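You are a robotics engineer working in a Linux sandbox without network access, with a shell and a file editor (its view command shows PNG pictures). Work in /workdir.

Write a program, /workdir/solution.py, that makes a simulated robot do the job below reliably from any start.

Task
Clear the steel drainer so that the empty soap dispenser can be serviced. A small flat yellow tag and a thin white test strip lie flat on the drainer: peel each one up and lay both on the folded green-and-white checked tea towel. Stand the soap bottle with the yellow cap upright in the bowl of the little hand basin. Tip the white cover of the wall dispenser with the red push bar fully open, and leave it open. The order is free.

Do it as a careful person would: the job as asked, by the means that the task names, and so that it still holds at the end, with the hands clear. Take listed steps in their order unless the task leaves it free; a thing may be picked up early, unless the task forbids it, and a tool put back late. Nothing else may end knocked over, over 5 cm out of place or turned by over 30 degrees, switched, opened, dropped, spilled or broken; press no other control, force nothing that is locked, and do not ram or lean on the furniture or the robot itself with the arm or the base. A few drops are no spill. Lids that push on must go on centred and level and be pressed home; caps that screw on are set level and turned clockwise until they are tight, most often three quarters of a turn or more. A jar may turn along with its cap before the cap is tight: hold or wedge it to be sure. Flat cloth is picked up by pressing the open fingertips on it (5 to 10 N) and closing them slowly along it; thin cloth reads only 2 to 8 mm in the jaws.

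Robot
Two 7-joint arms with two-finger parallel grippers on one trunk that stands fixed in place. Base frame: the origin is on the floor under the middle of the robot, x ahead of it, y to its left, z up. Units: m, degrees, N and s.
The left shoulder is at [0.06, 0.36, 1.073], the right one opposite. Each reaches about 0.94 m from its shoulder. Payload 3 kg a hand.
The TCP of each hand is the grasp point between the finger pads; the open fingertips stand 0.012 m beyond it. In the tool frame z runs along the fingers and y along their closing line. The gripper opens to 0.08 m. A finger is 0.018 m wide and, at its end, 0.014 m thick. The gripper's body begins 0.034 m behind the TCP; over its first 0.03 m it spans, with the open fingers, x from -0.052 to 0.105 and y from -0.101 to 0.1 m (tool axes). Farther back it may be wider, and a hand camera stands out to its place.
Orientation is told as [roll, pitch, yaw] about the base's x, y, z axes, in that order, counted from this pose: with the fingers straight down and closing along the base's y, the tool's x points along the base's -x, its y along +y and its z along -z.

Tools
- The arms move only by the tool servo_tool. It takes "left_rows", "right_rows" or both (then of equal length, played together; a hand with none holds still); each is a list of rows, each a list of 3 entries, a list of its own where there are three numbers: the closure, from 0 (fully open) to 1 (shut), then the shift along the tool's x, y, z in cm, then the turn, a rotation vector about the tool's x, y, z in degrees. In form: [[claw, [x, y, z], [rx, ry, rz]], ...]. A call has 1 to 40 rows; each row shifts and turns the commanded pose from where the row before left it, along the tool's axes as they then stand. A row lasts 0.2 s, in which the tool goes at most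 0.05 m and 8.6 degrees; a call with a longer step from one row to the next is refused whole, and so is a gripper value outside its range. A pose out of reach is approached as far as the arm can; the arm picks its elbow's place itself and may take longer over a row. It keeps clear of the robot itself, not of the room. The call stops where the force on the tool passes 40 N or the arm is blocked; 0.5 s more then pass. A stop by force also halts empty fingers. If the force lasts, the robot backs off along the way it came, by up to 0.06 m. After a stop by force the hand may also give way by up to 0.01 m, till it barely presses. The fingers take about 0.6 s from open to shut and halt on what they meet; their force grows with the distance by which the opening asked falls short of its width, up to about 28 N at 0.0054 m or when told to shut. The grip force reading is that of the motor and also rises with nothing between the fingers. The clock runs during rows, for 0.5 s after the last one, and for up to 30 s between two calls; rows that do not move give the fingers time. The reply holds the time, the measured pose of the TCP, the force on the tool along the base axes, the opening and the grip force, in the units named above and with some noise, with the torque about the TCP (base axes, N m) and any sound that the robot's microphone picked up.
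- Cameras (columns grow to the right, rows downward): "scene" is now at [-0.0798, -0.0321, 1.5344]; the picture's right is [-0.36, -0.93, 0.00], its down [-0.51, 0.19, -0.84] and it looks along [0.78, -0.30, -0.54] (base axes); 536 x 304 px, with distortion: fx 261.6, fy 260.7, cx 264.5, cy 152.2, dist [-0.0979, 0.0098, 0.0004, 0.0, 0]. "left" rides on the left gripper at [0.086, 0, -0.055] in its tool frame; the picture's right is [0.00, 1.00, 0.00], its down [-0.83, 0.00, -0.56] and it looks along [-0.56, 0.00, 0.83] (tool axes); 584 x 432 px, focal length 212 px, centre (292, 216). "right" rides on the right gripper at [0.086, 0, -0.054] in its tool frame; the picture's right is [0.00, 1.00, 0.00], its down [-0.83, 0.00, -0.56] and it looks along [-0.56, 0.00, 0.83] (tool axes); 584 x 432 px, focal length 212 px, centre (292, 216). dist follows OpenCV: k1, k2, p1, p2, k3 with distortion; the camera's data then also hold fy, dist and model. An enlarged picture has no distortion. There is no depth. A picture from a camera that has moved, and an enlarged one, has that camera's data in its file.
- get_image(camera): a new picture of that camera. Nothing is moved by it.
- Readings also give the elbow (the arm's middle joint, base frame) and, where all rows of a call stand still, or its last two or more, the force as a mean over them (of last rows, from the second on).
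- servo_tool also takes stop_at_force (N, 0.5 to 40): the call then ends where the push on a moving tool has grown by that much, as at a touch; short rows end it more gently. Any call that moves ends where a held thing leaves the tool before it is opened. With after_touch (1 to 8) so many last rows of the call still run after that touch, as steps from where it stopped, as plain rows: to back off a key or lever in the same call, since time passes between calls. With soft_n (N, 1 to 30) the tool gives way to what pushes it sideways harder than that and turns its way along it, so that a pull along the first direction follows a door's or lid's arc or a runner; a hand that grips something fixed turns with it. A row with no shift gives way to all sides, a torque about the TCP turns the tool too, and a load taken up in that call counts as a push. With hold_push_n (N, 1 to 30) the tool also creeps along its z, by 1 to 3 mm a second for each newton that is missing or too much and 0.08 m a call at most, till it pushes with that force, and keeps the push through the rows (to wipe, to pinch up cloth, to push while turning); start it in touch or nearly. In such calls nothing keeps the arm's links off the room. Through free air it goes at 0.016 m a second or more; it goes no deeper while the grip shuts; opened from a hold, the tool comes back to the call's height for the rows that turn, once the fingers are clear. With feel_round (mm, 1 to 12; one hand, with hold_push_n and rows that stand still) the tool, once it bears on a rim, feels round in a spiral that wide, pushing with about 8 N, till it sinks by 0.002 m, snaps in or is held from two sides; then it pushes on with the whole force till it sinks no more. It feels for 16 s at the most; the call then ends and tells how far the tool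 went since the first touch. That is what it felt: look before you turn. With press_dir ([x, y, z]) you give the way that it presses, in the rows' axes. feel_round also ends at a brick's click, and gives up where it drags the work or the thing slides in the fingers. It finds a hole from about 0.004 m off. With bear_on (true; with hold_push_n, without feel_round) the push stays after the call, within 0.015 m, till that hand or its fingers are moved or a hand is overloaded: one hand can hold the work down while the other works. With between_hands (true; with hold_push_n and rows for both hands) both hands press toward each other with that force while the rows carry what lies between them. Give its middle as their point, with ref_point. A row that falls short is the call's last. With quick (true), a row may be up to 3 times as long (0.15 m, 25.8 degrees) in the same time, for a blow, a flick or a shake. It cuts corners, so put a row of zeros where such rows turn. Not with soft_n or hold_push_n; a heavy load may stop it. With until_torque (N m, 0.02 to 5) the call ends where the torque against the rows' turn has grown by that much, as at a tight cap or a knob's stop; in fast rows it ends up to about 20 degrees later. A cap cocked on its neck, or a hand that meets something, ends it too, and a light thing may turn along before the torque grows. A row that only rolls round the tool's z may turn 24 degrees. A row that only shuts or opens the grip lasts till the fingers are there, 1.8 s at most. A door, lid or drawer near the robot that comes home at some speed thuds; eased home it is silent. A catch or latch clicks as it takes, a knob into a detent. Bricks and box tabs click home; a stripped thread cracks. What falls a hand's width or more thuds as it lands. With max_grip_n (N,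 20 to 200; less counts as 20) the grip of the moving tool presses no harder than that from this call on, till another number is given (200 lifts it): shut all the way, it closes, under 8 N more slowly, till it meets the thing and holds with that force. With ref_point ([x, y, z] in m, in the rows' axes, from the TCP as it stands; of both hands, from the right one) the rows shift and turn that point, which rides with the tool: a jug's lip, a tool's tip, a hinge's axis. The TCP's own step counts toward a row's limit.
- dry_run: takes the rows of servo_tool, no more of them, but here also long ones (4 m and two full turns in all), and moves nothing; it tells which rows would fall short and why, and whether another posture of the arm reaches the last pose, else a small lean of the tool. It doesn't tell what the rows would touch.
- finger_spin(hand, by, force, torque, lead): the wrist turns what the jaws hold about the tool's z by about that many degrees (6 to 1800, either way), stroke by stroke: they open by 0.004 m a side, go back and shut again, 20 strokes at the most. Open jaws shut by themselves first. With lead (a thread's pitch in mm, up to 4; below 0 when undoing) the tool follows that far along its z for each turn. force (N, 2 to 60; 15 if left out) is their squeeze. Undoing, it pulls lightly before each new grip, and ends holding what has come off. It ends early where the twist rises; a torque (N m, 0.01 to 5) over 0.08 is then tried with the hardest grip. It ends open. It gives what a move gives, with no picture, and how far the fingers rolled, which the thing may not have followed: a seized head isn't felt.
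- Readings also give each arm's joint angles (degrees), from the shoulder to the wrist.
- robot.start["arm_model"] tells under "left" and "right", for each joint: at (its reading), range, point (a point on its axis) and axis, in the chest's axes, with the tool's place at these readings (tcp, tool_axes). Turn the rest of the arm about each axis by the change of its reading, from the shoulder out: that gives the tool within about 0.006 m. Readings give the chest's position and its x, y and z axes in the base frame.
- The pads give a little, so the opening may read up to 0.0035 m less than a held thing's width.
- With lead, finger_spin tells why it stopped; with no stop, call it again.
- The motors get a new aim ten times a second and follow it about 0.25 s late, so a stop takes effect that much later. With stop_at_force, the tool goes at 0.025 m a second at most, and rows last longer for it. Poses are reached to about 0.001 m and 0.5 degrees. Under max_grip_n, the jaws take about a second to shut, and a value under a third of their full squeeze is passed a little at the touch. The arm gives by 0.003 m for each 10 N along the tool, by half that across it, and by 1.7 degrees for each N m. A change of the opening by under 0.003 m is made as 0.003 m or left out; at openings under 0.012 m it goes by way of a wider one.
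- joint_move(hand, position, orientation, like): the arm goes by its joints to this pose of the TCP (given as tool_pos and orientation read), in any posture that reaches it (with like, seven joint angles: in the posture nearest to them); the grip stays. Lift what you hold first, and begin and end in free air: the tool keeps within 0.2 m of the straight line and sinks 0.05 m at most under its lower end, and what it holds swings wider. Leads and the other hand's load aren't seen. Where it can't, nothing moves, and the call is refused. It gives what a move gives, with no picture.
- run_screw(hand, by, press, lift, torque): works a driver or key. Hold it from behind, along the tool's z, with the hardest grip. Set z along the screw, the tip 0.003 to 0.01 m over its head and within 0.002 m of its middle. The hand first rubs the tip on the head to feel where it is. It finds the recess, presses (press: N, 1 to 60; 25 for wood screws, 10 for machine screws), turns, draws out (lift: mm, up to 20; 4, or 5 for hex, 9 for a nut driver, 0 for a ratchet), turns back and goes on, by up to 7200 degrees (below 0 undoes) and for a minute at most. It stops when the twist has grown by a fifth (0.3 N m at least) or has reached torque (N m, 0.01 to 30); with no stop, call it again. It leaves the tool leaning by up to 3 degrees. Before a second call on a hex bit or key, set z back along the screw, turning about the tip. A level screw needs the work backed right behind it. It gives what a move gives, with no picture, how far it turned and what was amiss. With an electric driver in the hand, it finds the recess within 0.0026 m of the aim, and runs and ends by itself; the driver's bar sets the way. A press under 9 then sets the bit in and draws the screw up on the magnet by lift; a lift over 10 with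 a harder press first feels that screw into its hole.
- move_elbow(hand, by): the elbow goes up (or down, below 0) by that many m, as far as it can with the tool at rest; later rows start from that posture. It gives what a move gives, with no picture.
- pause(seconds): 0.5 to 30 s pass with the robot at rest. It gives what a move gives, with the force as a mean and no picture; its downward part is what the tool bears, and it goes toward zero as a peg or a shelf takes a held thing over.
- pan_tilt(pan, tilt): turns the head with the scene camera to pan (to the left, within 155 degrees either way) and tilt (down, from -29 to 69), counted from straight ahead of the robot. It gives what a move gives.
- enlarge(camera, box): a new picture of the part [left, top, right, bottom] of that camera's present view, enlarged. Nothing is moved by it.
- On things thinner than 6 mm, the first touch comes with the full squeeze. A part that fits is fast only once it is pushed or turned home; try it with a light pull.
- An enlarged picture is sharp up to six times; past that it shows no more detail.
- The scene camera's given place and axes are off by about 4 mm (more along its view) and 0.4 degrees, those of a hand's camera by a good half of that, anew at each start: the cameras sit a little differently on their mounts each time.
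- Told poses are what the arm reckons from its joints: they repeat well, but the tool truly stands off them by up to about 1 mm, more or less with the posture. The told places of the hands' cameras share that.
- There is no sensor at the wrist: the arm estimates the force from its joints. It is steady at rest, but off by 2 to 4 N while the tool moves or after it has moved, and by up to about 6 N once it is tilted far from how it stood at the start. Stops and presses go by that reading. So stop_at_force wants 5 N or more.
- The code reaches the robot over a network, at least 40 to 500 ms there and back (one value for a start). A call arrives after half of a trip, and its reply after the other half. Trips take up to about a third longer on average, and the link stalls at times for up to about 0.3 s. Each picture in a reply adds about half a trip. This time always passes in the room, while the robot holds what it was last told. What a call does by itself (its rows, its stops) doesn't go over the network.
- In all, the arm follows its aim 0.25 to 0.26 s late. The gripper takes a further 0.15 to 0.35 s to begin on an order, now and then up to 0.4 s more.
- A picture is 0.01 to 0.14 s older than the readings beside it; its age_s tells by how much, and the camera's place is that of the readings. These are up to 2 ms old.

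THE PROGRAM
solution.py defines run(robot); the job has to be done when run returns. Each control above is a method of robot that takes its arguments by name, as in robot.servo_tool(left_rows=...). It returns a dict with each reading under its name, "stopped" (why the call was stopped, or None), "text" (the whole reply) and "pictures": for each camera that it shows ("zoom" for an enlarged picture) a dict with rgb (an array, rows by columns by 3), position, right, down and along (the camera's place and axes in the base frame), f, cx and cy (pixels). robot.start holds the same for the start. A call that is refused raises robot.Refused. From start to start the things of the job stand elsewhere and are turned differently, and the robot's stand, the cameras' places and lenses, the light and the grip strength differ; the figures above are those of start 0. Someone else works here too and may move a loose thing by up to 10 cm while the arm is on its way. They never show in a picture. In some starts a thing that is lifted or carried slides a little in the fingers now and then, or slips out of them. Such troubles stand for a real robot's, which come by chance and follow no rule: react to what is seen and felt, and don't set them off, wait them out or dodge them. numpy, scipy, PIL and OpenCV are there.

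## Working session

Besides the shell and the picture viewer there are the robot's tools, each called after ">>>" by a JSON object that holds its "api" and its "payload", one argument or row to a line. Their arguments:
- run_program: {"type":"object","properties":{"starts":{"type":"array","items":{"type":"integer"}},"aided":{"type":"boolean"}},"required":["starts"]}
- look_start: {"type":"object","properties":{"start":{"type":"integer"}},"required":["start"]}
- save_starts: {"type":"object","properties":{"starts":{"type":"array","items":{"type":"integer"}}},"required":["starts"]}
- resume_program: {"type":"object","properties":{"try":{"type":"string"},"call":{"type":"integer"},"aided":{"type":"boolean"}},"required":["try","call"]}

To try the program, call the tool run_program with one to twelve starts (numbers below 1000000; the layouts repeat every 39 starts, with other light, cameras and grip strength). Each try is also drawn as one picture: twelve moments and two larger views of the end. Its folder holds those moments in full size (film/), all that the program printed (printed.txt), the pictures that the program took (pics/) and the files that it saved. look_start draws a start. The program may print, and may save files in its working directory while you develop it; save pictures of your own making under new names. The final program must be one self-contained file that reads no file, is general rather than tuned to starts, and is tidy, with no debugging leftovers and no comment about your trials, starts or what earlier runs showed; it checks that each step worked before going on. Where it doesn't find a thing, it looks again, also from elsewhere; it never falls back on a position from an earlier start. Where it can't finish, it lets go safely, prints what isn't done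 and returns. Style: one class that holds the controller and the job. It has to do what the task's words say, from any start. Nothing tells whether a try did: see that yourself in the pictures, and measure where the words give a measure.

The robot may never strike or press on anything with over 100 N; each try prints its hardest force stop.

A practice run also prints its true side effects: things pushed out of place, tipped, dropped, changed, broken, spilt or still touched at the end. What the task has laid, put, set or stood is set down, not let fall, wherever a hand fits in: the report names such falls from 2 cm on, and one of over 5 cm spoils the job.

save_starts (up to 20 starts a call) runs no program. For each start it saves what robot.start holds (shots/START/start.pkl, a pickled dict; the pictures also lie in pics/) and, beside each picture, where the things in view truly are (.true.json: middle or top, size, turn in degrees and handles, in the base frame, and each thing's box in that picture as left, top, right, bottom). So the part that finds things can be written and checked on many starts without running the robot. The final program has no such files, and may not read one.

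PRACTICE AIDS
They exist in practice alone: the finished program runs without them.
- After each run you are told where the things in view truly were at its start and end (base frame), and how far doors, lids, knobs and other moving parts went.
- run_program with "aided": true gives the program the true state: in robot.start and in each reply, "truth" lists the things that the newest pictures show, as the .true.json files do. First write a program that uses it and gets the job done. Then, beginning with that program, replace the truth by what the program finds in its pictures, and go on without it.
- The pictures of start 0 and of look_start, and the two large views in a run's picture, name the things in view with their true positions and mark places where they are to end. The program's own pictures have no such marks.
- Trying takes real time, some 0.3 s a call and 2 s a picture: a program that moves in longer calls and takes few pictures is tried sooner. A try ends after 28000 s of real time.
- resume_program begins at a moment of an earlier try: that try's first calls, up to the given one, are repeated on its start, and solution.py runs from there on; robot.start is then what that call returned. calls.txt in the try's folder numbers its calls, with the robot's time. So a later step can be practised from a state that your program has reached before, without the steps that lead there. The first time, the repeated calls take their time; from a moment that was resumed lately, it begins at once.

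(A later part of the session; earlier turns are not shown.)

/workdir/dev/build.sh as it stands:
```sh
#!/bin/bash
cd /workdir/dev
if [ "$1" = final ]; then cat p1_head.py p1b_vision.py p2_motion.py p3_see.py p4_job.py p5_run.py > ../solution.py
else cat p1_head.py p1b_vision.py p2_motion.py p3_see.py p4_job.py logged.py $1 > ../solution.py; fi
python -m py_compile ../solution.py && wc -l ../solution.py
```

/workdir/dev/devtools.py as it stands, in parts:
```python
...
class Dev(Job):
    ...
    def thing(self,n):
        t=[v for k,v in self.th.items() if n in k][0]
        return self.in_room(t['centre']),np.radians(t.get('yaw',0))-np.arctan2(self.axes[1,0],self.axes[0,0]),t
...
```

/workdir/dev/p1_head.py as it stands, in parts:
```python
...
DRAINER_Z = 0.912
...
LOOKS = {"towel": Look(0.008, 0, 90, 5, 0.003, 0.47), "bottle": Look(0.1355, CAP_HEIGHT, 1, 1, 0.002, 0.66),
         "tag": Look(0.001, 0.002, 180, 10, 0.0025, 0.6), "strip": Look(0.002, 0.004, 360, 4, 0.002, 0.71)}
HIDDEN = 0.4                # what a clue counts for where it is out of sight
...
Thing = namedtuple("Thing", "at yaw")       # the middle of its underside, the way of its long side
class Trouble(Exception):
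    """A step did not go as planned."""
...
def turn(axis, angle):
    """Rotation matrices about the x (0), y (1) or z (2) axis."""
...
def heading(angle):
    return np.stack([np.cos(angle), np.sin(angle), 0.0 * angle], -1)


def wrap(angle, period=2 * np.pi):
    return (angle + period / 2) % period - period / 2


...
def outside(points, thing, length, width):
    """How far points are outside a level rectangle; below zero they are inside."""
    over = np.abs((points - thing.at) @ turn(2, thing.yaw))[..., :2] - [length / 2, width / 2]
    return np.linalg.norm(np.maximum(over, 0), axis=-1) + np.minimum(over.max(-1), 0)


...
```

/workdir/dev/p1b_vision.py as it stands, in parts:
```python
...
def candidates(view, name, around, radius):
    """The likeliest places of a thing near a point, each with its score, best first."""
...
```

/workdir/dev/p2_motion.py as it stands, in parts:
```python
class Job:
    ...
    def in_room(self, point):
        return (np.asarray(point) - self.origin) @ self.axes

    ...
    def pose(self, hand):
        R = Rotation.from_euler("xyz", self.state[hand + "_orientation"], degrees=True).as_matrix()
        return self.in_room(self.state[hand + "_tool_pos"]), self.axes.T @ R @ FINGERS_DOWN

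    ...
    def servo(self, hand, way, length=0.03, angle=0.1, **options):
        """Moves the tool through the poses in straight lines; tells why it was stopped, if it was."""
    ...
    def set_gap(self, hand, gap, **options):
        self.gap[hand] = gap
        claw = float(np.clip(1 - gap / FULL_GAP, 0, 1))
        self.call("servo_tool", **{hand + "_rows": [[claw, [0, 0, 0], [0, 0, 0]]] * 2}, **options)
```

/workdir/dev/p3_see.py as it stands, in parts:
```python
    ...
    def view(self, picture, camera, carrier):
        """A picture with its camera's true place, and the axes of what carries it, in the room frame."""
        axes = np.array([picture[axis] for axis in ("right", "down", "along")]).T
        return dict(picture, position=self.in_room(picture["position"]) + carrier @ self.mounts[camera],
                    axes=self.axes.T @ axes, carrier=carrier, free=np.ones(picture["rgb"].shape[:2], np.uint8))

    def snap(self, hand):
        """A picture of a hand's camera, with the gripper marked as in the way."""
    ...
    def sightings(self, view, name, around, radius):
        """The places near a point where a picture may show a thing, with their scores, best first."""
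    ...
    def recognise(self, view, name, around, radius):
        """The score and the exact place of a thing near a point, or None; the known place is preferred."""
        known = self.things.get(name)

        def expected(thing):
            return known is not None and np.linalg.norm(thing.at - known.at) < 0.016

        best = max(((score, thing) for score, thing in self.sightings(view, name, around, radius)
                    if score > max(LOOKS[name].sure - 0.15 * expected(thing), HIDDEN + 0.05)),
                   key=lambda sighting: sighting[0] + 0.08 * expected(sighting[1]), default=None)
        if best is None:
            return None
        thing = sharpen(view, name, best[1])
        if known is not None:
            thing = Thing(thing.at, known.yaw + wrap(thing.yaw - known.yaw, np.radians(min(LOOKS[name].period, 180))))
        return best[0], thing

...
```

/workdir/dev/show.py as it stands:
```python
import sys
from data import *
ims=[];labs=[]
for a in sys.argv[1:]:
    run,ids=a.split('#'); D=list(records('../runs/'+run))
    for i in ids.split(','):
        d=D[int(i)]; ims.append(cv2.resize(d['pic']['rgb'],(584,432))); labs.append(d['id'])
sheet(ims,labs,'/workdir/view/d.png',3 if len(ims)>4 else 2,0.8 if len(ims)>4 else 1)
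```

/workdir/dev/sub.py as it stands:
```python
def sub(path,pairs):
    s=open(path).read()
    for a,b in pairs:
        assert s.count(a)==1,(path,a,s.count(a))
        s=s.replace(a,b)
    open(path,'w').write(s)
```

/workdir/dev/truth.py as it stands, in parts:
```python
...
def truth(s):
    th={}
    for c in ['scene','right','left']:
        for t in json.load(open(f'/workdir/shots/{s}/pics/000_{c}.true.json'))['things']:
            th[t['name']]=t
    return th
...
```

```bash
cd /workdir/dev; cat truth.py | head -30; python - <<'E'
from sub import sub
sub('p3_see.py',[('''        best = max(((score, thing) for score, thing in self.sightings(view, name, around, radius)
                    if score > max(LOOKS[name].sure - 0.15 * expected(thing), HIDDEN + 0.05)),
''','''        def least(thing):
            if expected(thing):
                return max(LOOKS[name].sure - 0.15, HIDDEN + 0.05)
            return LOOKS[name].sure + 0.15 * (thing.at[2] > DRAINER_Z + 0.005)      # the towel's check may deceive

        best = max(((score, thing) for score, thing in self.sightings(view, name, around, radius) if score > least(thing)),
''')])
E
cat > mkexp.py <<'E'
import sys
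from truth import *
cases={0:('tag','edge',0.0,0),3:('tag','edge',-0.012,0),4:('tag','edge',0.0,90),6:('tag','edge',0.012,45),7:('tag','strip',0.0,90),10:('tag','strip',0.02,0),
 12:('strip','edge',0.0,0),13:('strip','edge',0.03,45),15:('tag','edge',0.022,0),18:('tag','edge',-0.008,90),24:('tag','edge',-0.014,45),26:('strip','tag',0.0,90)}
if len(sys.argv)>1: cases=eval(sys.argv[1])
tab={}
for s,c in cases.items():
    t=truth(s); k='plastic code tag' if 'plastic code tag' in t else None
    tab[tuple(np.round(t['hand soap refill']['centre'][:2],3).tolist())]=c
open('exp.py','w').write('''
CASES=%r
_Dev=Dev
class Dev(_Dev):
    dropped=False
    def undone(self): return [n for n in super().undone() if n!='cover']
    def survey(self):
        super().survey()
        if not hasattr(self,'case'):
            c=np.array(self.th['hand soap refill']['centre'][:2]); self.case=CASES[min(CASES,key=lambda k:np.linalg.norm(c-k))]; print(self.case)
    def carry(self,hand,name,width,way):
        super().carry(hand,name,width,way)
        if name==self.case[0] and not self.dropped:
            self.dropped=True; _,kind,off,ang=self.case; p,R=self.pose(hand); yaw=np.arctan2(-R[0,1],R[1,1])
            if kind=='edge':
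                t=self.things['towel']; a=max(t.yaw+np.arange(4)*np.pi/2,key=lambda a:heading(a)@(p-t.at)); at=t.at+(0.076+off)*heading(a)
            else:
                t=self.things[kind]; a=t.yaw; at=t.at+off*heading(a)
            self.servo(hand,[(np.append(at[:2],p[2]),turn(2,wrap(a+np.radians(ang)-yaw,np.pi))@R)],0.02,0.08)
            self.set_gap(hand,width+0.02); self.snap(hand)
            raise Trouble('test drop')
'''%tab)
print(list(cases))
E
python mkexp.py; ./build.sh exp.py
```

```text
import json,pickle,numpy as np
def truth(s):
    th={}
    for c in ['scene','right','left']:
        for t in json.load(open(f'/workdir/shots/{s}/pics/000_{c}.true.json'))['things']:
            th[t['name']]=t
    return th
def start(s): return pickle.load(open(f'/workdir/shots/{s}/start.pkl','rb'))
def room(th):
    c=th['hand soap dispenser cover']
    a=np.array(c['axis'],float); a/=np.linalg.norm(a)
    n=np.array([a[1],-a[0],0])
    R=np.array([n,a,[0,0,1]]).T
    o=np.array(c['pivot']); o[2]=0
    return R,o
if __name__=='__main__':
    for s in range(39):
        th=truth(s); R,o=room(th)
        f=lambda p:np.round(R.T@(np.array(p)-o),3)[:2]
        yaw=np.degrees(np.arctan2(R[1,0],R[0,0]))
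        print(s,'yaw %.0f'%yaw,'robot',f([0,0,0]),*[f"{n.split()[-1]}{f(th[n]['centre'])}{(th[n]['yaw']-yaw+180)%360-180:.0f}" for n in ['plastic code tag','sanitiser test stick','folded tea towel','hand soap refill']])
    print(json.dumps(truth(11)))
[0, 3, 4, 6, 7, 10, 12, 13, 15, 18, 24, 26]
1390 ../solution.py
```

>>> {"api": "run_program", "payload": {
  "starts": [0,3,4,6,7,10,12,13,15,18,24,26],
  "aided": true
}}

```text
start 0: the program ran to its end; ended at 211 s after 172 calls; force stops 0; side effects: none; picture: runs/029_start0/film.png
truly, at the start (base frame, m): plastic code tag middle [0.655, 0.122, 0.913], turned -78.0 degrees; folded tea towel middle [0.759, -0.03, 0.92], turned -62.0 degrees; sanitiser test stick middle [0.767, 0.256, 0.914], turned 136.0 degrees; hand soap refill middle [0.849, -0.209, 0.984], turned -58.0 degrees; hand basin top [0.552, -0.534, 0.78], turned -135.0 degrees; hand soap dispenser cover middle [0.686, -0.556, 1.306], turned to 0.0 degrees (shut 0.0, open 85.0)
truly, at the end (base frame, m): plastic code tag middle [0.713, -0.031, 0.93], turned -64.0 degrees; folded tea towel middle [0.759, -0.03, 0.92], turned -62.0 degrees; sanitiser test stick middle [0.785, -0.019, 0.931], turned 133.0 degrees; hand soap refill middle [0.532, -0.549, 0.852], turned -93.0 degrees; hand soap dispenser cover middle [0.686, -0.556, 1.306], turned to 0.0 degrees (shut 0.0, open 85.0)
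truly, parts that move: hand soap dispenser cover turns from 0 (shut) to 85 (open) degrees: 0 at the start, 0 to 0 on the way, 0 at the end; hand sanitiser dispenser cover turns from 0 (shut) to 85 (open) degrees: 0 at the start, 0 to 0 on the way, 0 at the end; hand soap push bar slides from 0 (shut) to 12 (open) mm: -0 at the start, -0 to -0 on the way, -0 at the end; hand sanitiser push bar slides from 0 (shut) to 12 (open) mm: -0 at the start, -0 to -0 on the way, -0 at the end
('tag', 'edge', 0.0, 0)
Trouble: test drop.
The job is done.
room err [-5.3 -1.4] yaw -0.25 -> [-0.3  0.1]  | ['search tag', 'false tag 0.73 #26']

start 3: the program ran to its end; ended at 230 s after 170 calls; force stops 0; side effects: none; picture: runs/029_start3/film.png
truly, at the start (base frame, m): plastic code tag middle [0.672, -0.284, 0.913], turned -133.0 degrees; folded tea towel middle [0.851, 0.052, 0.92], turned -86.0 degrees; sanitiser test stick middle [0.701, -0.007, 0.914], turned -51.0 degrees; hand soap refill middle [0.753, -0.218, 0.984], turned -106.0 degrees; hand basin top [0.482, -0.675, 0.78], turned -135.0 degrees; hand soap dispenser cover middle [0.616, -0.698, 1.306], turned to 0.0 degrees (shut 0.0, open 85.0)
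truly, at the end (base frame, m): plastic code tag middle [0.814, 0.072, 0.93], turned -102.0 degrees; folded tea towel middle [0.851, 0.052, 0.92], turned -86.0 degrees; sanitiser test stick middle [0.843, 0.013, 0.931], turned -15.0 degrees; hand soap refill middle [0.464, -0.693, 0.852], turned -141.0 degrees; hand basin top [0.482, -0.675, 0.78], turned -135.0 degrees; hand soap dispenser cover middle [0.616, -0.698, 1.306], turned to 0.0 degrees (shut 0.0, open 85.0)
truly, parts that move: hand soap dispenser cover turns from 0 (shut) to 85 (open) degrees: 0 at the start, 0 to 0 on the way, 0 at the end; hand soap push bar slides from 0 (shut) to 12 (open) mm: -0 at the start, -0 to -0 on the way, -0 at the end; hand sanitiser dispenser cover turns from 0 (shut) to 85 (open) degrees: 0 at the start, 0 to 0 on the way, 0 at the end; hand sanitiser push bar slides from 0 (shut) to 12 (open) mm: -0 at the start, -0 to -0 on the way, -0 at the end; right door of the right wall cupboard slides from 0 (shut) to 380 (open) mm: 0 at the start, 0 to 0 on the way, 0 at the end
('tag', 'edge', -0.012, 0)
Trouble: test drop.
The job is done.
room err [-4.2  2.3] yaw 0.31 -> [0.2 0.1]  | []

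start 4: the program ran to its end; ended at 342 s after 212 calls; force stops 0; side effects: none; picture: runs/029_start4/film.png
truly, at the start (base frame, m): plastic code tag middle [0.554, 0.11, 0.913], turned 29.0 degrees; folded tea towel middle [0.851, -0.212, 0.92], turned -102.0 degrees; sanitiser test stick middle [0.509, -0.082, 0.914], turned 32.0 degrees; hand soap refill middle [0.656, -0.249, 0.984], turned -18.0 degrees; hand basin top [0.482, -0.604, 0.78], turned -135.0 degrees; hand soap dispenser cover middle [0.616, -0.627, 1.306], turned to 0.0 degrees (shut 0.0, open 85.0)
truly, at the end (base frame, m): plastic code tag middle [0.798, -0.221, 0.93], turned 76.0 degrees; folded tea towel middle [0.851, -0.212, 0.92], turned -102.0 degrees; sanitiser test stick middle [0.864, -0.22, 0.931], turned 45.0 degrees; hand soap refill middle [0.462, -0.62, 0.852], turned -54.0 degrees; hand soap dispenser cover middle [0.616, -0.627, 1.306], turned to 0.0 degrees (shut 0.0, open 85.0)
truly, parts that move: hand soap dispenser cover turns from 0 (shut) to 85 (open) degrees: 0 at the start, 0 to 0 on the way, 0 at the end; hand soap push bar slides from 0 (shut) to 12 (open) mm: -0 at the start, -0 to -0 on the way, -0 at the end; hand sanitiser dispenser cover turns from 0 (shut) to 85 (open) degrees: 0 at the start, 0 to 0 on the way, 0 at the end; hand sanitiser push bar slides from 0 (shut) to 12 (open) mm: -0 at the start, -0 to -0 on the way, -0 at the end
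('tag', 'edge', 0.0, 90)
Trouble: test drop.
Trouble: the tag is not in the fingers.
The job is done.
room err [ 3.4 -7. ] yaw -0.42 -> [-0.1  1.6]  | ['slide tag']

start 6: the program ran to its end; ended at 292 s after 195 calls; force stops 0; side effects: none; picture: runs/029_start6/film.png
truly, at the start (base frame, m): plastic code tag middle [0.788, -0.054, 0.913], turned 90.0 degrees; folded tea towel middle [0.881, 0.327, 0.92], turned 86.0 degrees; sanitiser test stick middle [0.626, 0.18, 0.914], turned 42.0 degrees; hand soap refill middle [0.683, 0.034, 0.984], turned 34.0 degrees; hand basin top [0.623, -0.463, 0.78], turned -135.0 degrees; hand soap dispenser cover middle [0.757, -0.485, 1.306], turned to 0.0 degrees (shut 0.0, open 85.0)
truly, at the end (base frame, m): plastic code tag middle [0.864, 0.302, 0.93], turned 132.0 degrees; folded tea towel middle [0.881, 0.327, 0.92], turned 86.0 degrees; sanitiser test stick middle [0.893, 0.367, 0.931], turned 11.0 degrees; hand soap refill middle [0.605, -0.48, 0.852], turned 2.0 degrees; hand soap dispenser cover middle [0.757, -0.485, 1.306], turned to 0.0 degrees (shut 0.0, open 85.0)
truly, parts that move: hand soap dispenser cover turns from 0 (shut) to 85 (open) degrees: 0 at the start, 0 to 0 on the way, 0 at the end; hand soap push bar slides from 0 (shut) to 12 (open) mm: -0 at the start, -0 to -0 on the way, -0 at the end; hand sanitiser dispenser cover turns from 0 (shut) to 85 (open) degrees: 0 at the start, 0 to 0 on the way, 0 at the end; hand sanitiser push bar slides from 0 (shut) to 12 (open) mm: -0 at the start, -0 to -0 on the way, -0 at the end
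('tag', 'edge', 0.012, 45)
Trouble: the bottle is not in the fingers.
Trouble: the right arm was stopped: stopped (right hand): the held thing left the tool; the commanded pose is now the measured one.
Trouble: test drop.
The job is done.
room err [3.8 3.7] yaw 0.11 -> [ 1.3 -0.5]  | ['leg off 16 cm clr 0.037']

start 7: the program ran to its end; ended at 274 s after 169 calls; force stops 0; side effects: none; picture: runs/029_start7/film.png
truly, at the start (base frame, m): plastic code tag middle [0.604, 0.078, 0.913], turned 51.0 degrees; folded tea towel middle [0.748, 0.235, 0.92], turned -62.0 degrees; sanitiser test stick middle [0.366, 0.135, 0.914], turned 179.0 degrees; hand soap refill middle [0.516, 0.27, 0.984], turned 149.0 degrees; hand basin top [0.768, -0.287, 0.78], turned -90.0 degrees; hand soap dispenser cover middle [0.879, -0.208, 1.306], turned to 0.0 degrees (shut 0.0, open 85.0)
truly, at the end (base frame, m): plastic code tag middle [0.702, 0.236, 0.93], turned 102.0 degrees; folded tea towel middle [0.748, 0.235, 0.92], turned -62.0 degrees; sanitiser test stick middle [0.762, 0.243, 0.931], turned -95.0 degrees; hand soap refill middle [0.764, -0.314, 0.852], turned 111.0 degrees; hand soap dispenser cover middle [0.879, -0.208, 1.306], turned to 0.0 degrees (shut 0.0, open 85.0)
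truly, parts that move: hand soap dispenser cover turns from 0 (shut) to 85 (open) degrees: 0 at the start, 0 to 0 on the way, 0 at the end; right door of the right wall cupboard slides from 0 (shut) to 380 (open) mm: 0 at the start, 0 to 0 on the way, 0 at the end; hand soap push bar slides from 0 (shut) to 12 (open) mm: -0 at the start, -0 to -0 on the way, -0 at the end; hand sanitiser push bar slides from 0 (shut) to 12 (open) mm: -0 at the start, -0 to -0 on the way, -0 at the end; hand sanitiser dispenser cover turns from 0 (shut) to 85 (open) degrees: 0 at the start, 0 to 0 on the way, 0 at the end
('tag', 'strip', 0.0, 90)
Trouble: test drop.
The job is done.
room err [-2.3 -2.7] yaw -0.21 -> [-0.4 -0.4]  | []

start 10: the program ran to its end; ended at 234 s after 156 calls; force stops 0; side effects: none; picture: runs/029_start10/film.png
truly, at the start (base frame, m): plastic code tag middle [0.321, -0.002, 0.913], turned -65.0 degrees; folded tea towel middle [0.514, 0.377, 0.92], turned 124.0 degrees; sanitiser test stick middle [0.402, 0.056, 0.914], turned -108.0 degrees; hand soap refill middle [0.649, 0.022, 0.984], turned -7.0 degrees; hand basin top [0.768, -0.387, 0.78], turned -90.0 degrees; hand soap dispenser cover middle [0.879, -0.308, 1.306], turned to 0.0 degrees (shut 0.0, open 85.0)
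truly, at the end (base frame, m): plastic code tag middle [0.554, 0.368, 0.93], turned -131.0 degrees; folded tea towel middle [0.514, 0.377, 0.92], turned 124.0 degrees; sanitiser test stick middle [0.504, 0.401, 0.931], turned -120.0 degrees; hand soap refill middle [0.764, -0.414, 0.852], turned -44.0 degrees; hand soap dispenser cover middle [0.879, -0.308, 1.306], turned to 0.0 degrees (shut 0.0, open 85.0)
truly, parts that move: hand soap dispenser cover turns from 0 (shut) to 85 (open) degrees: 0 at the start, 0 to 0 on the way, 0 at the end; hand sanitiser dispenser cover turns from 0 (shut) to 85 (open) degrees: 0 at the start, 0 to 0 on the way, 0 at the end; hand soap push bar slides from 0 (shut) to 12 (open) mm: -0 at the start, -0 to -0 on the way, -0 at the end; hand sanitiser push bar slides from 0 (shut) to 12 (open) mm: -0 at the start, -0 to -0 on the way, -0 at the end
('tag', 'strip', 0.02, 0)
Trouble: test drop.
The job is done.
room err [-2.7  5.8] yaw 0.08 -> [-0.9 -0.2]  | []

start 12: the program ran to its end; ended at 255 s after 189 calls; force stops 0; side effects: none; picture: runs/029_start12/film.png
truly, at the start (base frame, m): plastic code tag middle [0.66, 0.079, 0.913], turned -9.0 degrees; folded tea towel middle [0.514, 0.538, 0.92], turned -33.0 degrees; sanitiser test stick middle [0.447, 0.277, 0.914], turned 109.0 degrees; hand soap refill middle [0.592, 0.203, 0.984], turned 29.0 degrees; hand soap dispenser cover middle [0.929, -0.158, 1.306], turned to 0.0 degrees (shut 0.0, open 85.0)
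truly, at the end (base frame, m): plastic code tag middle [0.51, 0.494, 0.93], turned -17.0 degrees; folded tea towel middle [0.514, 0.538, 0.92], turned -33.0 degrees; sanitiser test stick middle [0.506, 0.558, 0.931], turned -2.0 degrees; hand soap refill middle [0.815, -0.265, 0.852], turned -6.0 degrees; hand soap dispenser cover middle [0.929, -0.158, 1.306], turned to 0.0 degrees (shut 0.0, open 85.0)
truly, parts that move: hand soap dispenser cover turns from 0 (shut) to 85 (open) degrees: 0 at the start, 0 to 0 on the way, 0 at the end; hand soap push bar slides from 0 (shut) to 12 (open) mm: -0 at the start, -0 to -0 on the way, -0 at the end; hand sanitiser dispenser cover turns from 0 (shut) to 85 (open) degrees: 0 at the start, 0 to 0 on the way, 0 at the end; hand sanitiser push bar slides from 0 (shut) to 12 (open) mm: -0 at the start, -0 to -0 on the way, -0 at the end; towel dispenser cover turns from 0 (shut) to 54 (open) degrees: 0 at the start, 0 to 0 on the way, 0 at the end; right door of the right wall cupboard slides from 0 (shut) to 380 (open) mm: 0 at the start, 0 to 0 on the way, 0 at the end
('strip', 'edge', 0.0, 0)
Trouble: test drop.
Trouble: the hand does not see the strip where it was.
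The job is done.
room err [2.8 4. ] yaw 0.09 -> [ 1.2 -1.4]  | ['false strip 0.91 #30', 'false strip 0.91 #36', 'false strip 0.91 #37', 'false strip 0.73 #38', 'false strip 0.80 #39']

start 13: the program ran to its end; ended at 258 s after 166 calls; force stops 0; side effects: none; picture: runs/029_start13/film.png
truly, at the start (base frame, m): plastic code tag middle [0.359, 0.038, 0.913], turned 55.0 degrees; folded tea towel middle [0.672, 0.322, 0.92], turned -2.0 degrees; sanitiser test stick middle [0.346, 0.31, 0.914], turned 179.0 degrees; hand soap refill middle [0.607, 0.134, 0.984], turned 35.0 degrees; hand soap dispenser cover middle [0.879, -0.208, 1.306], turned to 0.0 degrees (shut 0.0, open 85.0)
truly, at the end (base frame, m): plastic code tag middle [0.702, 0.295, 0.93], turned 72.0 degrees; folded tea towel middle [0.672, 0.322, 0.92], turned -2.0 degrees; sanitiser test stick middle [0.661, 0.322, 0.931], turned -138.0 degrees; hand soap refill middle [0.766, -0.312, 0.852], turned 0.0 degrees; hand soap dispenser cover middle [0.879, -0.208, 1.306], turned to 0.0 degrees (shut 0.0, open 85.0)
truly, parts that move: hand soap dispenser cover turns from 0 (shut) to 85 (open) degrees: 0 at the start, 0 to 0 on the way, 0 at the end; right door of the right wall cupboard slides from 0 (shut) to 380 (open) mm: 0 at the start, 0 to 0 on the way, 0 at the end; hand soap push bar slides from 0 (shut) to 12 (open) mm: -0 at the start, -0 to -0 on the way, -0 at the end; hand sanitiser dispenser cover turns from 0 (shut) to 85 (open) degrees: 0 at the start, 0 to 0 on the way, 0 at the end; hand sanitiser push bar slides from 0 (shut) to 12 (open) mm: -0 at the start, -0 to -0 on the way, -0 at the end
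('strip', 'edge', 0.03, 45)
Trouble: test drop.
The job is done.
room err [-2.4 -2.5] yaw -0.14 -> [-0.7 -0.1]  | []

start 15: the program ran to its end; ended at 377 s after 273 calls; force stops 0; side effects: none; picture: runs/029_start15/film.png
truly, at the start (base frame, m): plastic code tag middle [0.409, -0.245, 0.913], turned -57.0 degrees; folded tea towel middle [0.817, -0.12, 0.92], turned 167.0 degrees; sanitiser test stick middle [0.359, -0.144, 0.914], turned 90.0 degrees; hand soap refill middle [0.494, -0.033, 0.984], turned 78.0 degrees; hand basin top [0.411, -0.675, 0.78], turned -135.0 degrees; hand soap dispenser cover middle [0.545, -0.698, 1.306], turned to 0.0 degrees (shut 0.0, open 85.0)
truly, at the end (base frame, m): plastic code tag middle [0.797, -0.144, 0.93], turned -19.0 degrees; folded tea towel middle [0.817, -0.12, 0.92], turned 167.0 degrees; sanitiser test stick middle [0.827, -0.095, 0.931], turned 133.0 degrees; hand soap refill middle [0.391, -0.693, 0.852], turned 51.0 degrees; hand soap dispenser cover middle [0.545, -0.698, 1.306], turned to 0.0 degrees (shut 0.0, open 85.0)
truly, parts that move: hand soap dispenser cover turns from 0 (shut) to 85 (open) degrees: 0 at the start, 0 to 0 on the way, 0 at the end; hand soap push bar slides from 0 (shut) to 12 (open) mm: -0 at the start, -0 to -0 on the way, -0 at the end; hand sanitiser dispenser cover turns from 0 (shut) to 85 (open) degrees: 0 at the start, 0 to 0 on the way, 0 at the end; hand sanitiser push bar slides from 0 (shut) to 12 (open) mm: -0 at the start, -0 to -0 on the way, -0 at the end; valve plunger slides from 0 (shut) to 5 (open) mm: -0 at the start, -0 to -0 on the way, -0 at the end
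('tag', 'edge', 0.022, 0)
Trouble: test drop.
Trouble: the hand does not see the tag where it was.
Trouble: the hand does not see the tag where it was.
Trouble: the hand does not see the tag where it was.
Trouble: the hand does not see the tag where it was.
The job is done.
room err [-1.1 10.7] yaw 0.51 -> [ 0.5 -0.3]  | []

start 18: the program ran to its end; ended at 244 s after 172 calls; force stops 0; side effects: none; picture: runs/029_start18/film.png
truly, at the start (base frame, m): plastic code tag middle [0.452, 0.53, 0.913], turned -2.0 degrees; folded tea towel middle [0.621, 0.807, 0.92], turned 173.0 degrees; sanitiser test stick middle [0.303, 0.531, 0.914], turned -56.0 degrees; hand soap refill middle [0.68, 0.424, 0.984], turned 72.0 degrees; hand basin top [0.718, 0.063, 0.78], turned -90.0 degrees; hand soap dispenser cover middle [0.829, 0.142, 1.306], turned to 0.0 degrees (shut 0.0, open 85.0); upper linen drawer middle [0.573, -0.54, 1.074], slid to 0.0 (shut 0.0, open 0.336); hand sanitiser push bar middle [0.791, -0.036, 1.18], slid to -0.0 (shut 0.0, open 0.012); hand sanitiser dispenser cover middle [0.829, -0.036, 1.306], turned to 0.0 degrees (shut 0.0, open 85.0)
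truly, at the end (base frame, m): plastic code tag middle [0.617, 0.779, 0.93], turned -9.0 degrees; folded tea towel middle [0.621, 0.807, 0.92], turned 173.0 degrees; sanitiser test stick middle [0.625, 0.837, 0.931], turned -38.0 degrees; hand soap refill middle [0.712, 0.037, 0.852], turned 37.0 degrees; hand soap dispenser cover middle [0.829, 0.142, 1.306], turned to 0.0 degrees (shut 0.0, open 85.0); upper linen drawer middle [0.573, -0.54, 1.074], slid to 0.0 (shut 0.0, open 0.336)
truly, parts that move: hand soap dispenser cover turns from 0 (shut) to 85 (open) degrees: 0 at the start, 0 to 0 on the way, 0 at the end; upper linen drawer slides from 0 (shut) to 336 (open) mm: 0 at the start, 0 to 0 on the way, 0 at the end; hand sanitiser push bar slides from 0 (shut) to 12 (open) mm: -0 at the start, -0 to -0 on the way, -0 at the end; hand sanitiser dispenser cover turns from 0 (shut) to 85 (open) degrees: 0 at the start, 0 to 0 on the way, 0 at the end; hand soap push bar slides from 0 (shut) to 12 (open) mm: -0 at the start, -0 to -0 on the way, -0 at the end
('tag', 'edge', -0.008, 90)
Trouble: test drop.
The job is done.
room err [-5.6  3.8] yaw 0.05 -> [0.8 1.3]  | []

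start 24: the program ran to its end; ended at 341 s after 204 calls; force stops 0; side effects: none; picture: runs/029_start24/film.png
truly, at the start (base frame, m): plastic code tag middle [0.347, -0.052, 0.913], turned 38.0 degrees; folded tea towel middle [0.764, 0.257, 0.92], turned -35.0 degrees; sanitiser test stick middle [0.322, 0.272, 0.914], turned -96.0 degrees; hand soap refill middle [0.605, -0.043, 0.984], turned -60.0 degrees; hand basin top [0.768, -0.387, 0.78], turned -90.0 degrees; hand soap dispenser cover middle [0.879, -0.308, 1.306], turned to 0.0 degrees (shut 0.0, open 85.0)
truly, at the end (base frame, m): plastic code tag middle [0.724, 0.239, 0.93], turned 128.0 degrees; folded tea towel middle [0.764, 0.257, 0.92], turned -36.0 degrees; sanitiser test stick middle [0.771, 0.272, 0.931], turned -66.0 degrees; hand soap refill middle [0.765, -0.414, 0.852], turned -94.0 degrees; hand soap dispenser cover middle [0.879, -0.308, 1.306], turned to 0.0 degrees (shut 0.0, open 85.0)
truly, parts that move: hand soap dispenser cover turns from 0 (shut) to 85 (open) degrees: 0 at the start, 0 to 0 on the way, 0 at the end; right door of the right wall cupboard slides from 0 (shut) to 380 (open) mm: 0 at the start, 0 to 0 on the way, 0 at the end; hand sanitiser dispenser cover turns from 0 (shut) to 85 (open) degrees: 0 at the start, 0 to 0 on the way, 0 at the end; hand soap push bar slides from 0 (shut) to 12 (open) mm: -0 at the start, -0 to -0 on the way, -0 at the end; hand sanitiser push bar slides from 0 (shut) to 12 (open) mm: -0 at the start, -0 to -0 on the way, -0 at the end; sink tap spout turns from 0 (shut) to 88 (open) degrees: 0 at the start, 0 to 0 on the way, 0 at the end
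('tag', 'edge', -0.014, 45)
Trouble: test drop.
Trouble: the hand does not see the strip where it was.
The job is done.
room err [-0.6  1.5] yaw -0.06 -> [ 0.9 -0.4]  | []

start 26: the program ran to its end; ended at 275 s after 170 calls; force stops 0; side effects: none; picture: runs/029_start26/film.png
truly, at the start (base frame, m): plastic code tag middle [0.484, 0.094, 0.913], turned 70.0 degrees; folded tea towel middle [0.796, 0.39, 0.92], turned 133.0 degrees; sanitiser test stick middle [0.449, 0.489, 0.914], turned 87.0 degrees; hand soap refill middle [0.767, 0.161, 0.984], turned -131.0 degrees; hand soap dispenser cover middle [0.929, -0.158, 1.306], turned to 0.0 degrees (shut 0.0, open 85.0)
truly, at the end (base frame, m): plastic code tag middle [0.759, 0.393, 0.93], turned 58.0 degrees; folded tea towel middle [0.796, 0.39, 0.92], turned 133.0 degrees; sanitiser test stick middle [0.809, 0.392, 0.931], turned 86.0 degrees; hand soap refill middle [0.818, -0.262, 0.852], turned -165.0 degrees; hand soap dispenser cover middle [0.929, -0.158, 1.306], turned to 0.0 degrees (shut 0.0, open 85.0)
truly, parts that move: hand soap dispenser cover turns from 0 (shut) to 85 (open) degrees: 0 at the start, 0 to 0 on the way, 0 at the end; hand soap push bar slides from 0 (shut) to 12 (open) mm: -0 at the start, -0 to -0 on the way, -0 at the end; hand sanitiser dispenser cover turns from 0 (shut) to 85 (open) degrees: 0 at the start, 0 to 0 on the way, 0 at the end; hand sanitiser push bar slides from 0 (shut) to 12 (open) mm: -0 at the start, -0 to -0 on the way, -0 at the end; right door of the right wall cupboard slides from 0 (shut) to 380 (open) mm: 0 at the start, 0 to 0 on the way, 0 at the end; sink tap spout turns from 0 (shut) to 88 (open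) degrees: 0 at the start, 0 to 0 on the way, 0 at the end; sink tap lever turns from 0 (shut) to 30 (open) degrees: -0 at the start, -0 to -0 on the way, -0 at the end
('strip', 'tag', 0.0, 90)
Trouble: the tag is not in the fingers.
Trouble: test drop.
The job is done.
room err [ 8.3 -1.1] yaw 0.05 -> [ 0.  -0.6]  | []
```

```bash
cd /workdir/dev; grep -B9 -A14 "TROUBLE the bottle" ../runs/029_start6/log.txt | cut -c1-230; echo; grep -E "see.*(tag)|TROUBLE|WORK" ../runs/029_start15/log.txt | cut -c1-130; echo; grep -E "see.*(strip)|TROUBLE|WORK" ../runs/029_start12/log.txt | cut -c1-130 | tail -18
```

```text
  t49.9 joint r [-0.4805  0.3109  1.1424] q [57, 26, -30, 80, 10, 63, 12] F [-0.8 -0.6  0. ] g 0.08 0.0 clr 0.092 dq 3 de 0.004
  t51.4 servo r [-0.4798  0.3107  1.1415] q [57, 26, -30, 80, 10, 62, 12] F [-0.4 -0.6 -0.3] g 0.0699 0.1 clr 0.091
    see #8 right bottle 1.00 [-0.477  0.318  0.912] -1 err [2 1 0] 0 all [1.0]
  t53.9 servo r [-0.4776  0.3172  1.0984] q [56, 28, -29, 83, 11, 58, 12] F [ 0.3 -0.  -0.1] g 0.0699 0.0 clr 0.048
    see #9 right bottle 0.96 [-0.476  0.319  0.912] -1 err [2 2 0] 0 all [0.96]
  t55.4 servo r [-0.4768  0.3187  1.0747] q [55, 30, -28, 84, 11, 55, 12] F [-1.8 -0.6 -0.8] g 0.0699 0.1 clr 0.025
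  t57.2 servo r [-0.476   0.3194  1.0523] q [55, 30, -28, 87, 12, 52, 12] F [-0.5  0.8 -0.3] g 0.0699 0.1 clr 0.002
  t58.9 servo r [-0.476   0.3194  1.0531] q [55, 30, -28, 87, 12, 52, 12] F [-1.5  0.9 -0.8] g 0.0262 34.0 clr 0.002
  t60.0 servo r [-0.4753  0.3187  1.0907] q [55, 29, -28, 83, 10, 57, 12] F [-0.6 -0.4  0.1] g 0.0167 0.1 clr 0.040
TROUBLE the bottle is not in the fingers
=== END bottle real 38 {'tag': 0, 'strip': 0, 'towel': 0, 'bottle': 9}
FLAG leg off 16 cm clr 0.037
  t62.5 joint r [-0.4759  0.319   1.0878] q [55, 29, -28, 83, 10, 56, 13] F [-0.8 -0.3  0.6] g 0.0 26.3 clr 0.037 dq 13 de 0.158 like [54, 16, -30, 81, 13, 68, 4] stopped (right hand): the held thing left the tool; the commanded p
    see #10 zoom towel 0.92 [-0.536  0.671  0.912] 40 err [3 2 1] -1 all [0.92, 0.85, 0.71]
    see #12 zoom bottle 0.85 [-0.475  0.315  0.912] 1 err [2 0 0] 0 all [0.85, 0.31, 0.2]
    see #13 zoom bottle NONE all [0.13, 0.09, 0.08]
    see #14 zoom bottle NONE all [0.39, 0.36, 0.18]
    see #15 zoom bottle NONE all [0.06, 0.05, 0.05]
    see #16 zoom bottle NONE all [0.05, 0.05, 0.05]
    see #17 zoom tag 0.94 [-0.342  0.328  0.912] 134 err [ 0 -1  0] -1 all [0.94, 0.21, 0.2]
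    see #18 zoom strip 0.97 [-0.622  0.382  0.912] 87 err [1 2 0] 0 all [0.97, 0.44, 0.4]
SURVEY {'towel': ([-0.536, 0.671, 0.912], 40, 'err [3 2 1] -1'), 'tag': ([-0.342, 0.328, 0.912], 134, 'err [ 0 -1  0] -1'), 'strip': ([-0.622, 0.382, 0.912], 87, 'err [1 2 0] 0'), 'bottle': ([-0.475, 0.315, 0.912], 1, 'err [2 0 0]
=== WORK bottle
PLAN right cost 0.30 room 0.017 play 41 8.5s

    see #6 zoom tag 0.99 [-0.475  0.226  0.912] 166 err [-2 -3  0] -1 all [0.99, 0.05, 0.05]
=== WORK bottle
    see #13 zoom tag 1.00 [-0.474  0.226  0.912] 168 err [-1 -3  0] 1 all [1.0, 0.19, 0.15]
=== WORK tag
    see #15 right tag 0.99 [-0.474  0.23   0.912] 166 err [-1  1  0] -1 all [0.99, 0.4, 0.4]
    see #16 right tag 0.99 [-0.473  0.229  0.912] 168 err [0 0 0] 1 all [0.99, 0.47, 0.4]
TROUBLE test drop
    see #21 zoom tag 0.68 [-0.343  0.578  0.912] 36 err [0 2 0] 5 all [0.68, 0.65, 0.07]
=== WORK tag
    see #23 right tag NONE all []
TROUBLE the hand does not see the tag where it was
    see #27 zoom tag 0.69 [-0.343  0.577  0.912] 36 err [0 1 0] 5 all [0.69, 0.65, 0.06]
=== WORK tag
    see #29 right tag NONE all [0.52]
TROUBLE the hand does not see the tag where it was
    see #33 zoom tag 0.67 [-0.343  0.578  0.912] 36 err [0 2 0] 5 all [0.67, 0.63, 0.06]
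=== WORK tag
    see #35 right tag 0.87 [-0.342  0.575  0.912] 24 err [ 1 -2  0] -7 all [0.87]
    see #36 right tag NONE all [0.4]
TROUBLE the hand does not see the tag where it was
    see #40 zoom tag 0.68 [-0.344  0.578  0.912] 36 err [-1  2  0] 5 all [0.68, 0.63, 0.06]
=== WORK tag
    see #42 right tag 0.85 [-0.342  0.576  0.912] 28 err [2 0 0] -3 all [0.85, 0.4, 0.4]
    see #43 right tag NONE all [0.4, 0.4, 0.4]
TROUBLE the hand does not see the tag where it was
    see #47 zoom tag 0.67 [-0.343  0.578  0.912] 36 err [0 2 0] 5 all [0.67, 0.66, 0.06]
=== WORK tag
    see #49 right tag 0.54 [-0.342  0.577  0.912] 36 err [1 0 0] 5 all [0.54]
    see #50 right tag 0.58 [-0.342  0.575  0.912] 32 err [ 1 -1  0] 1 all [0.7, 0.58, 0.52]
    see #52 right tag 0.97 [-0.266  0.571  0.929] 24 err [ 1 -2  0] -1 all [0.97, 0.34]
    see #55 zoom tag 0.97 [-0.269  0.573  0.929] 26 err [-2  0  0] 1 all [0.97, 0.25, 0.16]
=== WORK strip
    see #59 right tag 0.99 [-0.265  0.572  0.929] 26 err [2 0 0] 1 all [0.99, 0.42, 0.24]
    see #60 right tag 0.99 [-0.266  0.572  0.929] 26 err [ 1 -1  0] 1 all [0.99, 0.33, 0.16]
    see #63 zoom tag 0.97 [-0.269  0.573  0.929] 26 err [-2  0  0] 1 all [0.97, 0.26, 0.17]

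    see #14 zoom strip 0.93 [-0.538  0.438  0.912] 108 err [3 0 0] -1 all [0.93, 0.42, 0.34]
=== WORK tag
    see #22 zoom strip 0.93 [-0.538  0.436  0.912] 108 err [ 3 -1  0] -1 all [0.93, 0.39, 0.29]
=== WORK strip
    see #23 left strip 0.99 [-0.54   0.436  0.912] 108 err [ 0 -2  0] -1 all [0.99, 0.57, 0.54]
    see #24 left strip 1.00 [-0.54   0.434  0.912] 108 err [ 1 -3  0] -1 all [1.0, 0.64, 0.58]
TROUBLE test drop
    see #30 zoom strip 0.91 [-0.504  0.644  0.929] 53 err [10 12 17] -4 all [0.91, 0.7, 0.61]
=== WORK strip
    see #31 left strip NONE all [0.7, 0.68, 0.65]
TROUBLE the hand does not see the strip where it was
    see #36 zoom strip 0.91 [-0.504  0.643  0.929] 53 err [11 12 17] -4 all [0.91, 0.69, 0.58]
=== WORK strip
    see #37 left strip 0.91 [-0.508  0.64   0.929] 56 err [ 6  9 17] -1 all [0.91, 0.72, 0.66]
    see #38 left strip 0.73 [-0.504  0.648  0.929] 56 err [10 16 17] -1 all [0.74, 0.73, 0.67]
    see #39 left strip 0.80 [-0.505  0.646  0.929] 56 err [ 9 14 17] -1 all [0.8, 0.69, 0.69]
    see #41 left strip 0.98 [-0.481  0.717  0.929] 358 err [ 0 -1  0] 0 all [0.98, 0.6, 0.55]
    see #45 zoom strip 0.92 [-0.48   0.716  0.929] 358 err [ 1 -2  0] -0 all [0.92, 0.63, 0.56]
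```

```bash
cd /workdir/dev; python show.py 029_start15#23,29,36,43,50 029_start12#31; grep -h -A40 "WORK bottle" ../runs/02[789]*/log.txt | grep -E "^TOUCH" | awk '{printf "%.4f ", $2}'
```

```text
0.0036 0.0006 0.0009 0.0002 0.0007 0.0007 0.0112 0.0004 0.0001 0.0004 0.0006 0.0003 0.0007 0.0011 -0.0007 0.0001 -0.0004 0.0010 0.0009 0.0004 0.0005 0.0003 0.0012 0.0005 0.0007 0.0012 0.0002 -0.0001 0.0035 0.0009 0.0004 0.0000 0.0005 0.0002 0.0017 0.0043 
```

View /workdir/view/d.png

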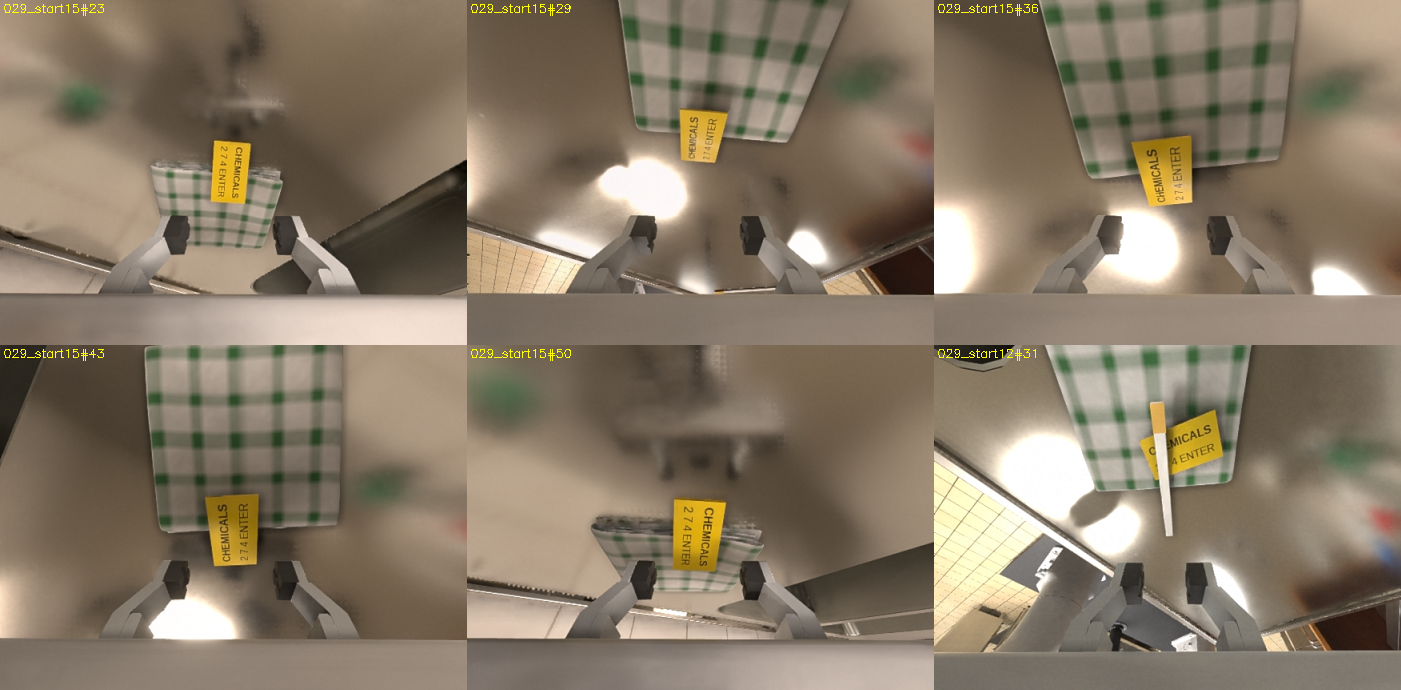

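```bash
cd /workdir/dev; cat > replay.py <<'E'
import sys,types,importlib.util,pickle,cv2,numpy as np
src=''.join(open('/workdir/dev/'+f).read() for f in ('p1_head.py','p1b_vision.py','p2_motion.py','p3_see.py','p4_job.py'))
S=types.ModuleType('S'); exec(src,S.__dict__)
NAMES=dict(tag='plastic code tag',strip='sanitiser test stick',towel='folded tea towel',bottle='hand soap refill')
def load(run):
    D=pickle.load(open('/workdir/runs/'+run+'/data.pkl','rb'))
    for d in D: d['pic']=dict(d['pic'],rgb=cv2.imdecode(d['pic']['rgb'],1))
    return D
def job(d):
    j=S.Job.__new__(S.Job); j.state=d['state']; j.origin=d['origin']; j.axes=d['axes']; j.mounts=d['mounts']; j.gap=d['gap']
    j.things={k:S.Thing(*v) for k,v in d['things'].items()}; j.vouched=set()
    if d['cam'] in S.HANDS:
        j.call=lambda *a,**k:dict(pictures={d['cam']:d['pic']}); v=j.snap(d['cam'])
    else: v=j.view(d['pic'],'scene',d['carrier'])
    return j,v
def true(j,d,name):
    t=d['truth'].get(NAMES[name])
    if t is None: return None
    return S.Thing(j.in_room(t['centre']),np.radians(t['yaw'])-np.arctan2(j.axes[1,0],j.axes[0,0]))
E
cat > t1.py <<'E'
from replay import *
for run,name,ids in (('029_start15','tag',(21,23,29,35,36,42,43,49,50)),('029_start12','strip',(30,31,37,38)),('029_start0','tag',(21,22,26,27,28))):
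    D=load(run)
    for i in ids:
        d=D[i]; j,v=job(d); t=true(j,d,name); out=[]
        for level in (S.DRAINER_Z,S.DRAINER_Z+0.0085,S.TOWEL_Z):
            s,th=S.candidates(v,name,np.append(t.at[:2],level),0.05)[0]
            sight=th.at-v['position']; cr=v['position']+sight*(S.TOWEL_Z-v['position'][2])/sight[2]
            out.append('%.2f e%3d x%4d'%(s,1000*np.linalg.norm((th.at-t.at)[:2]),1000*S.outside(cr,j.things['towel'],0.152,0.152)))
        print(run[4:],i,d['cam'][0],'z %.3f'%t.at[2],' | '.join(out))
E
python t1.py
```

```text
start15 21 z z 0.927 0.68 e  3 x  27 | 0.70 e  7 x  26 | 0.69 e 20 x  28
start15 23 r z 0.927 0.62 e 22 x  -1 | 0.70 e 11 x   2 | 0.72 e  0 x   7
start15 29 r z 0.927 0.50 e  3 x   3 | 0.42 e 13 x  -8 | 0.50 e 15 x  -8
start15 35 r z 0.927 0.85 e  0 x   3 | 0.76 e  2 x   3 | 0.53 e  2 x   5
start15 36 r z 0.927 0.68 e  2 x   2 | 0.49 e  0 x   4 | 0.49 e  2 x   8
start15 42 r z 0.927 0.87 e  2 x   4 | 0.87 e  2 x   4 | 0.81 e  2 x   5
start15 43 r z 0.927 0.93 e  2 x   2 | 0.88 e  2 x   3 | 0.59 e  5 x   3
start15 49 r z 0.927 0.63 e 34 x  -8 | 0.62 e 14 x   1 | 0.75 e  5 x   3
start15 50 r z 0.927 0.59 e  5 x  24 | 0.65 e  5 x  23 | 0.71 e 19 x -11
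start12 30 z z 0.930 0.92 e 35 x -18 | 0.91 e 28 x -21 | 0.92 e 14 x -17
start12 31 l z 0.930 0.97 e  2 x  -9 | 0.71 e 38 x  22 | 0.71 e 39 x  25
start12 37 l z 0.930 0.91 e 26 x -18 | 0.91 e 18 x -16 | 0.91 e  8 x -11
start12 38 l z 0.930 0.76 e 47 x -31 | 0.82 e 33 x -27 | 0.75 e 17 x -20
start0 21 z z 0.927 0.56 e 25 x  -4 | 0.53 e 16 x  -7 | 0.52 e  5 x   4
start0 22 z z 0.927 0.55 e 25 x  -5 | 0.53 e 16 x  -7 | 0.54 e  5 x   4
start0 26 l z 0.916 0.70 e 30 x  26 | 0.96 e 19 x  31 | 0.98 e 16 x  30
start0 27 l z 0.913 0.99 e  0 x  96 | 0.98 e  2 x  96 | 0.69 e  5 x  96
start0 28 l z 0.913 0.98 e  2 x  94 | 0.97 e  2 x  94 | 0.91 e  3 x  93
```

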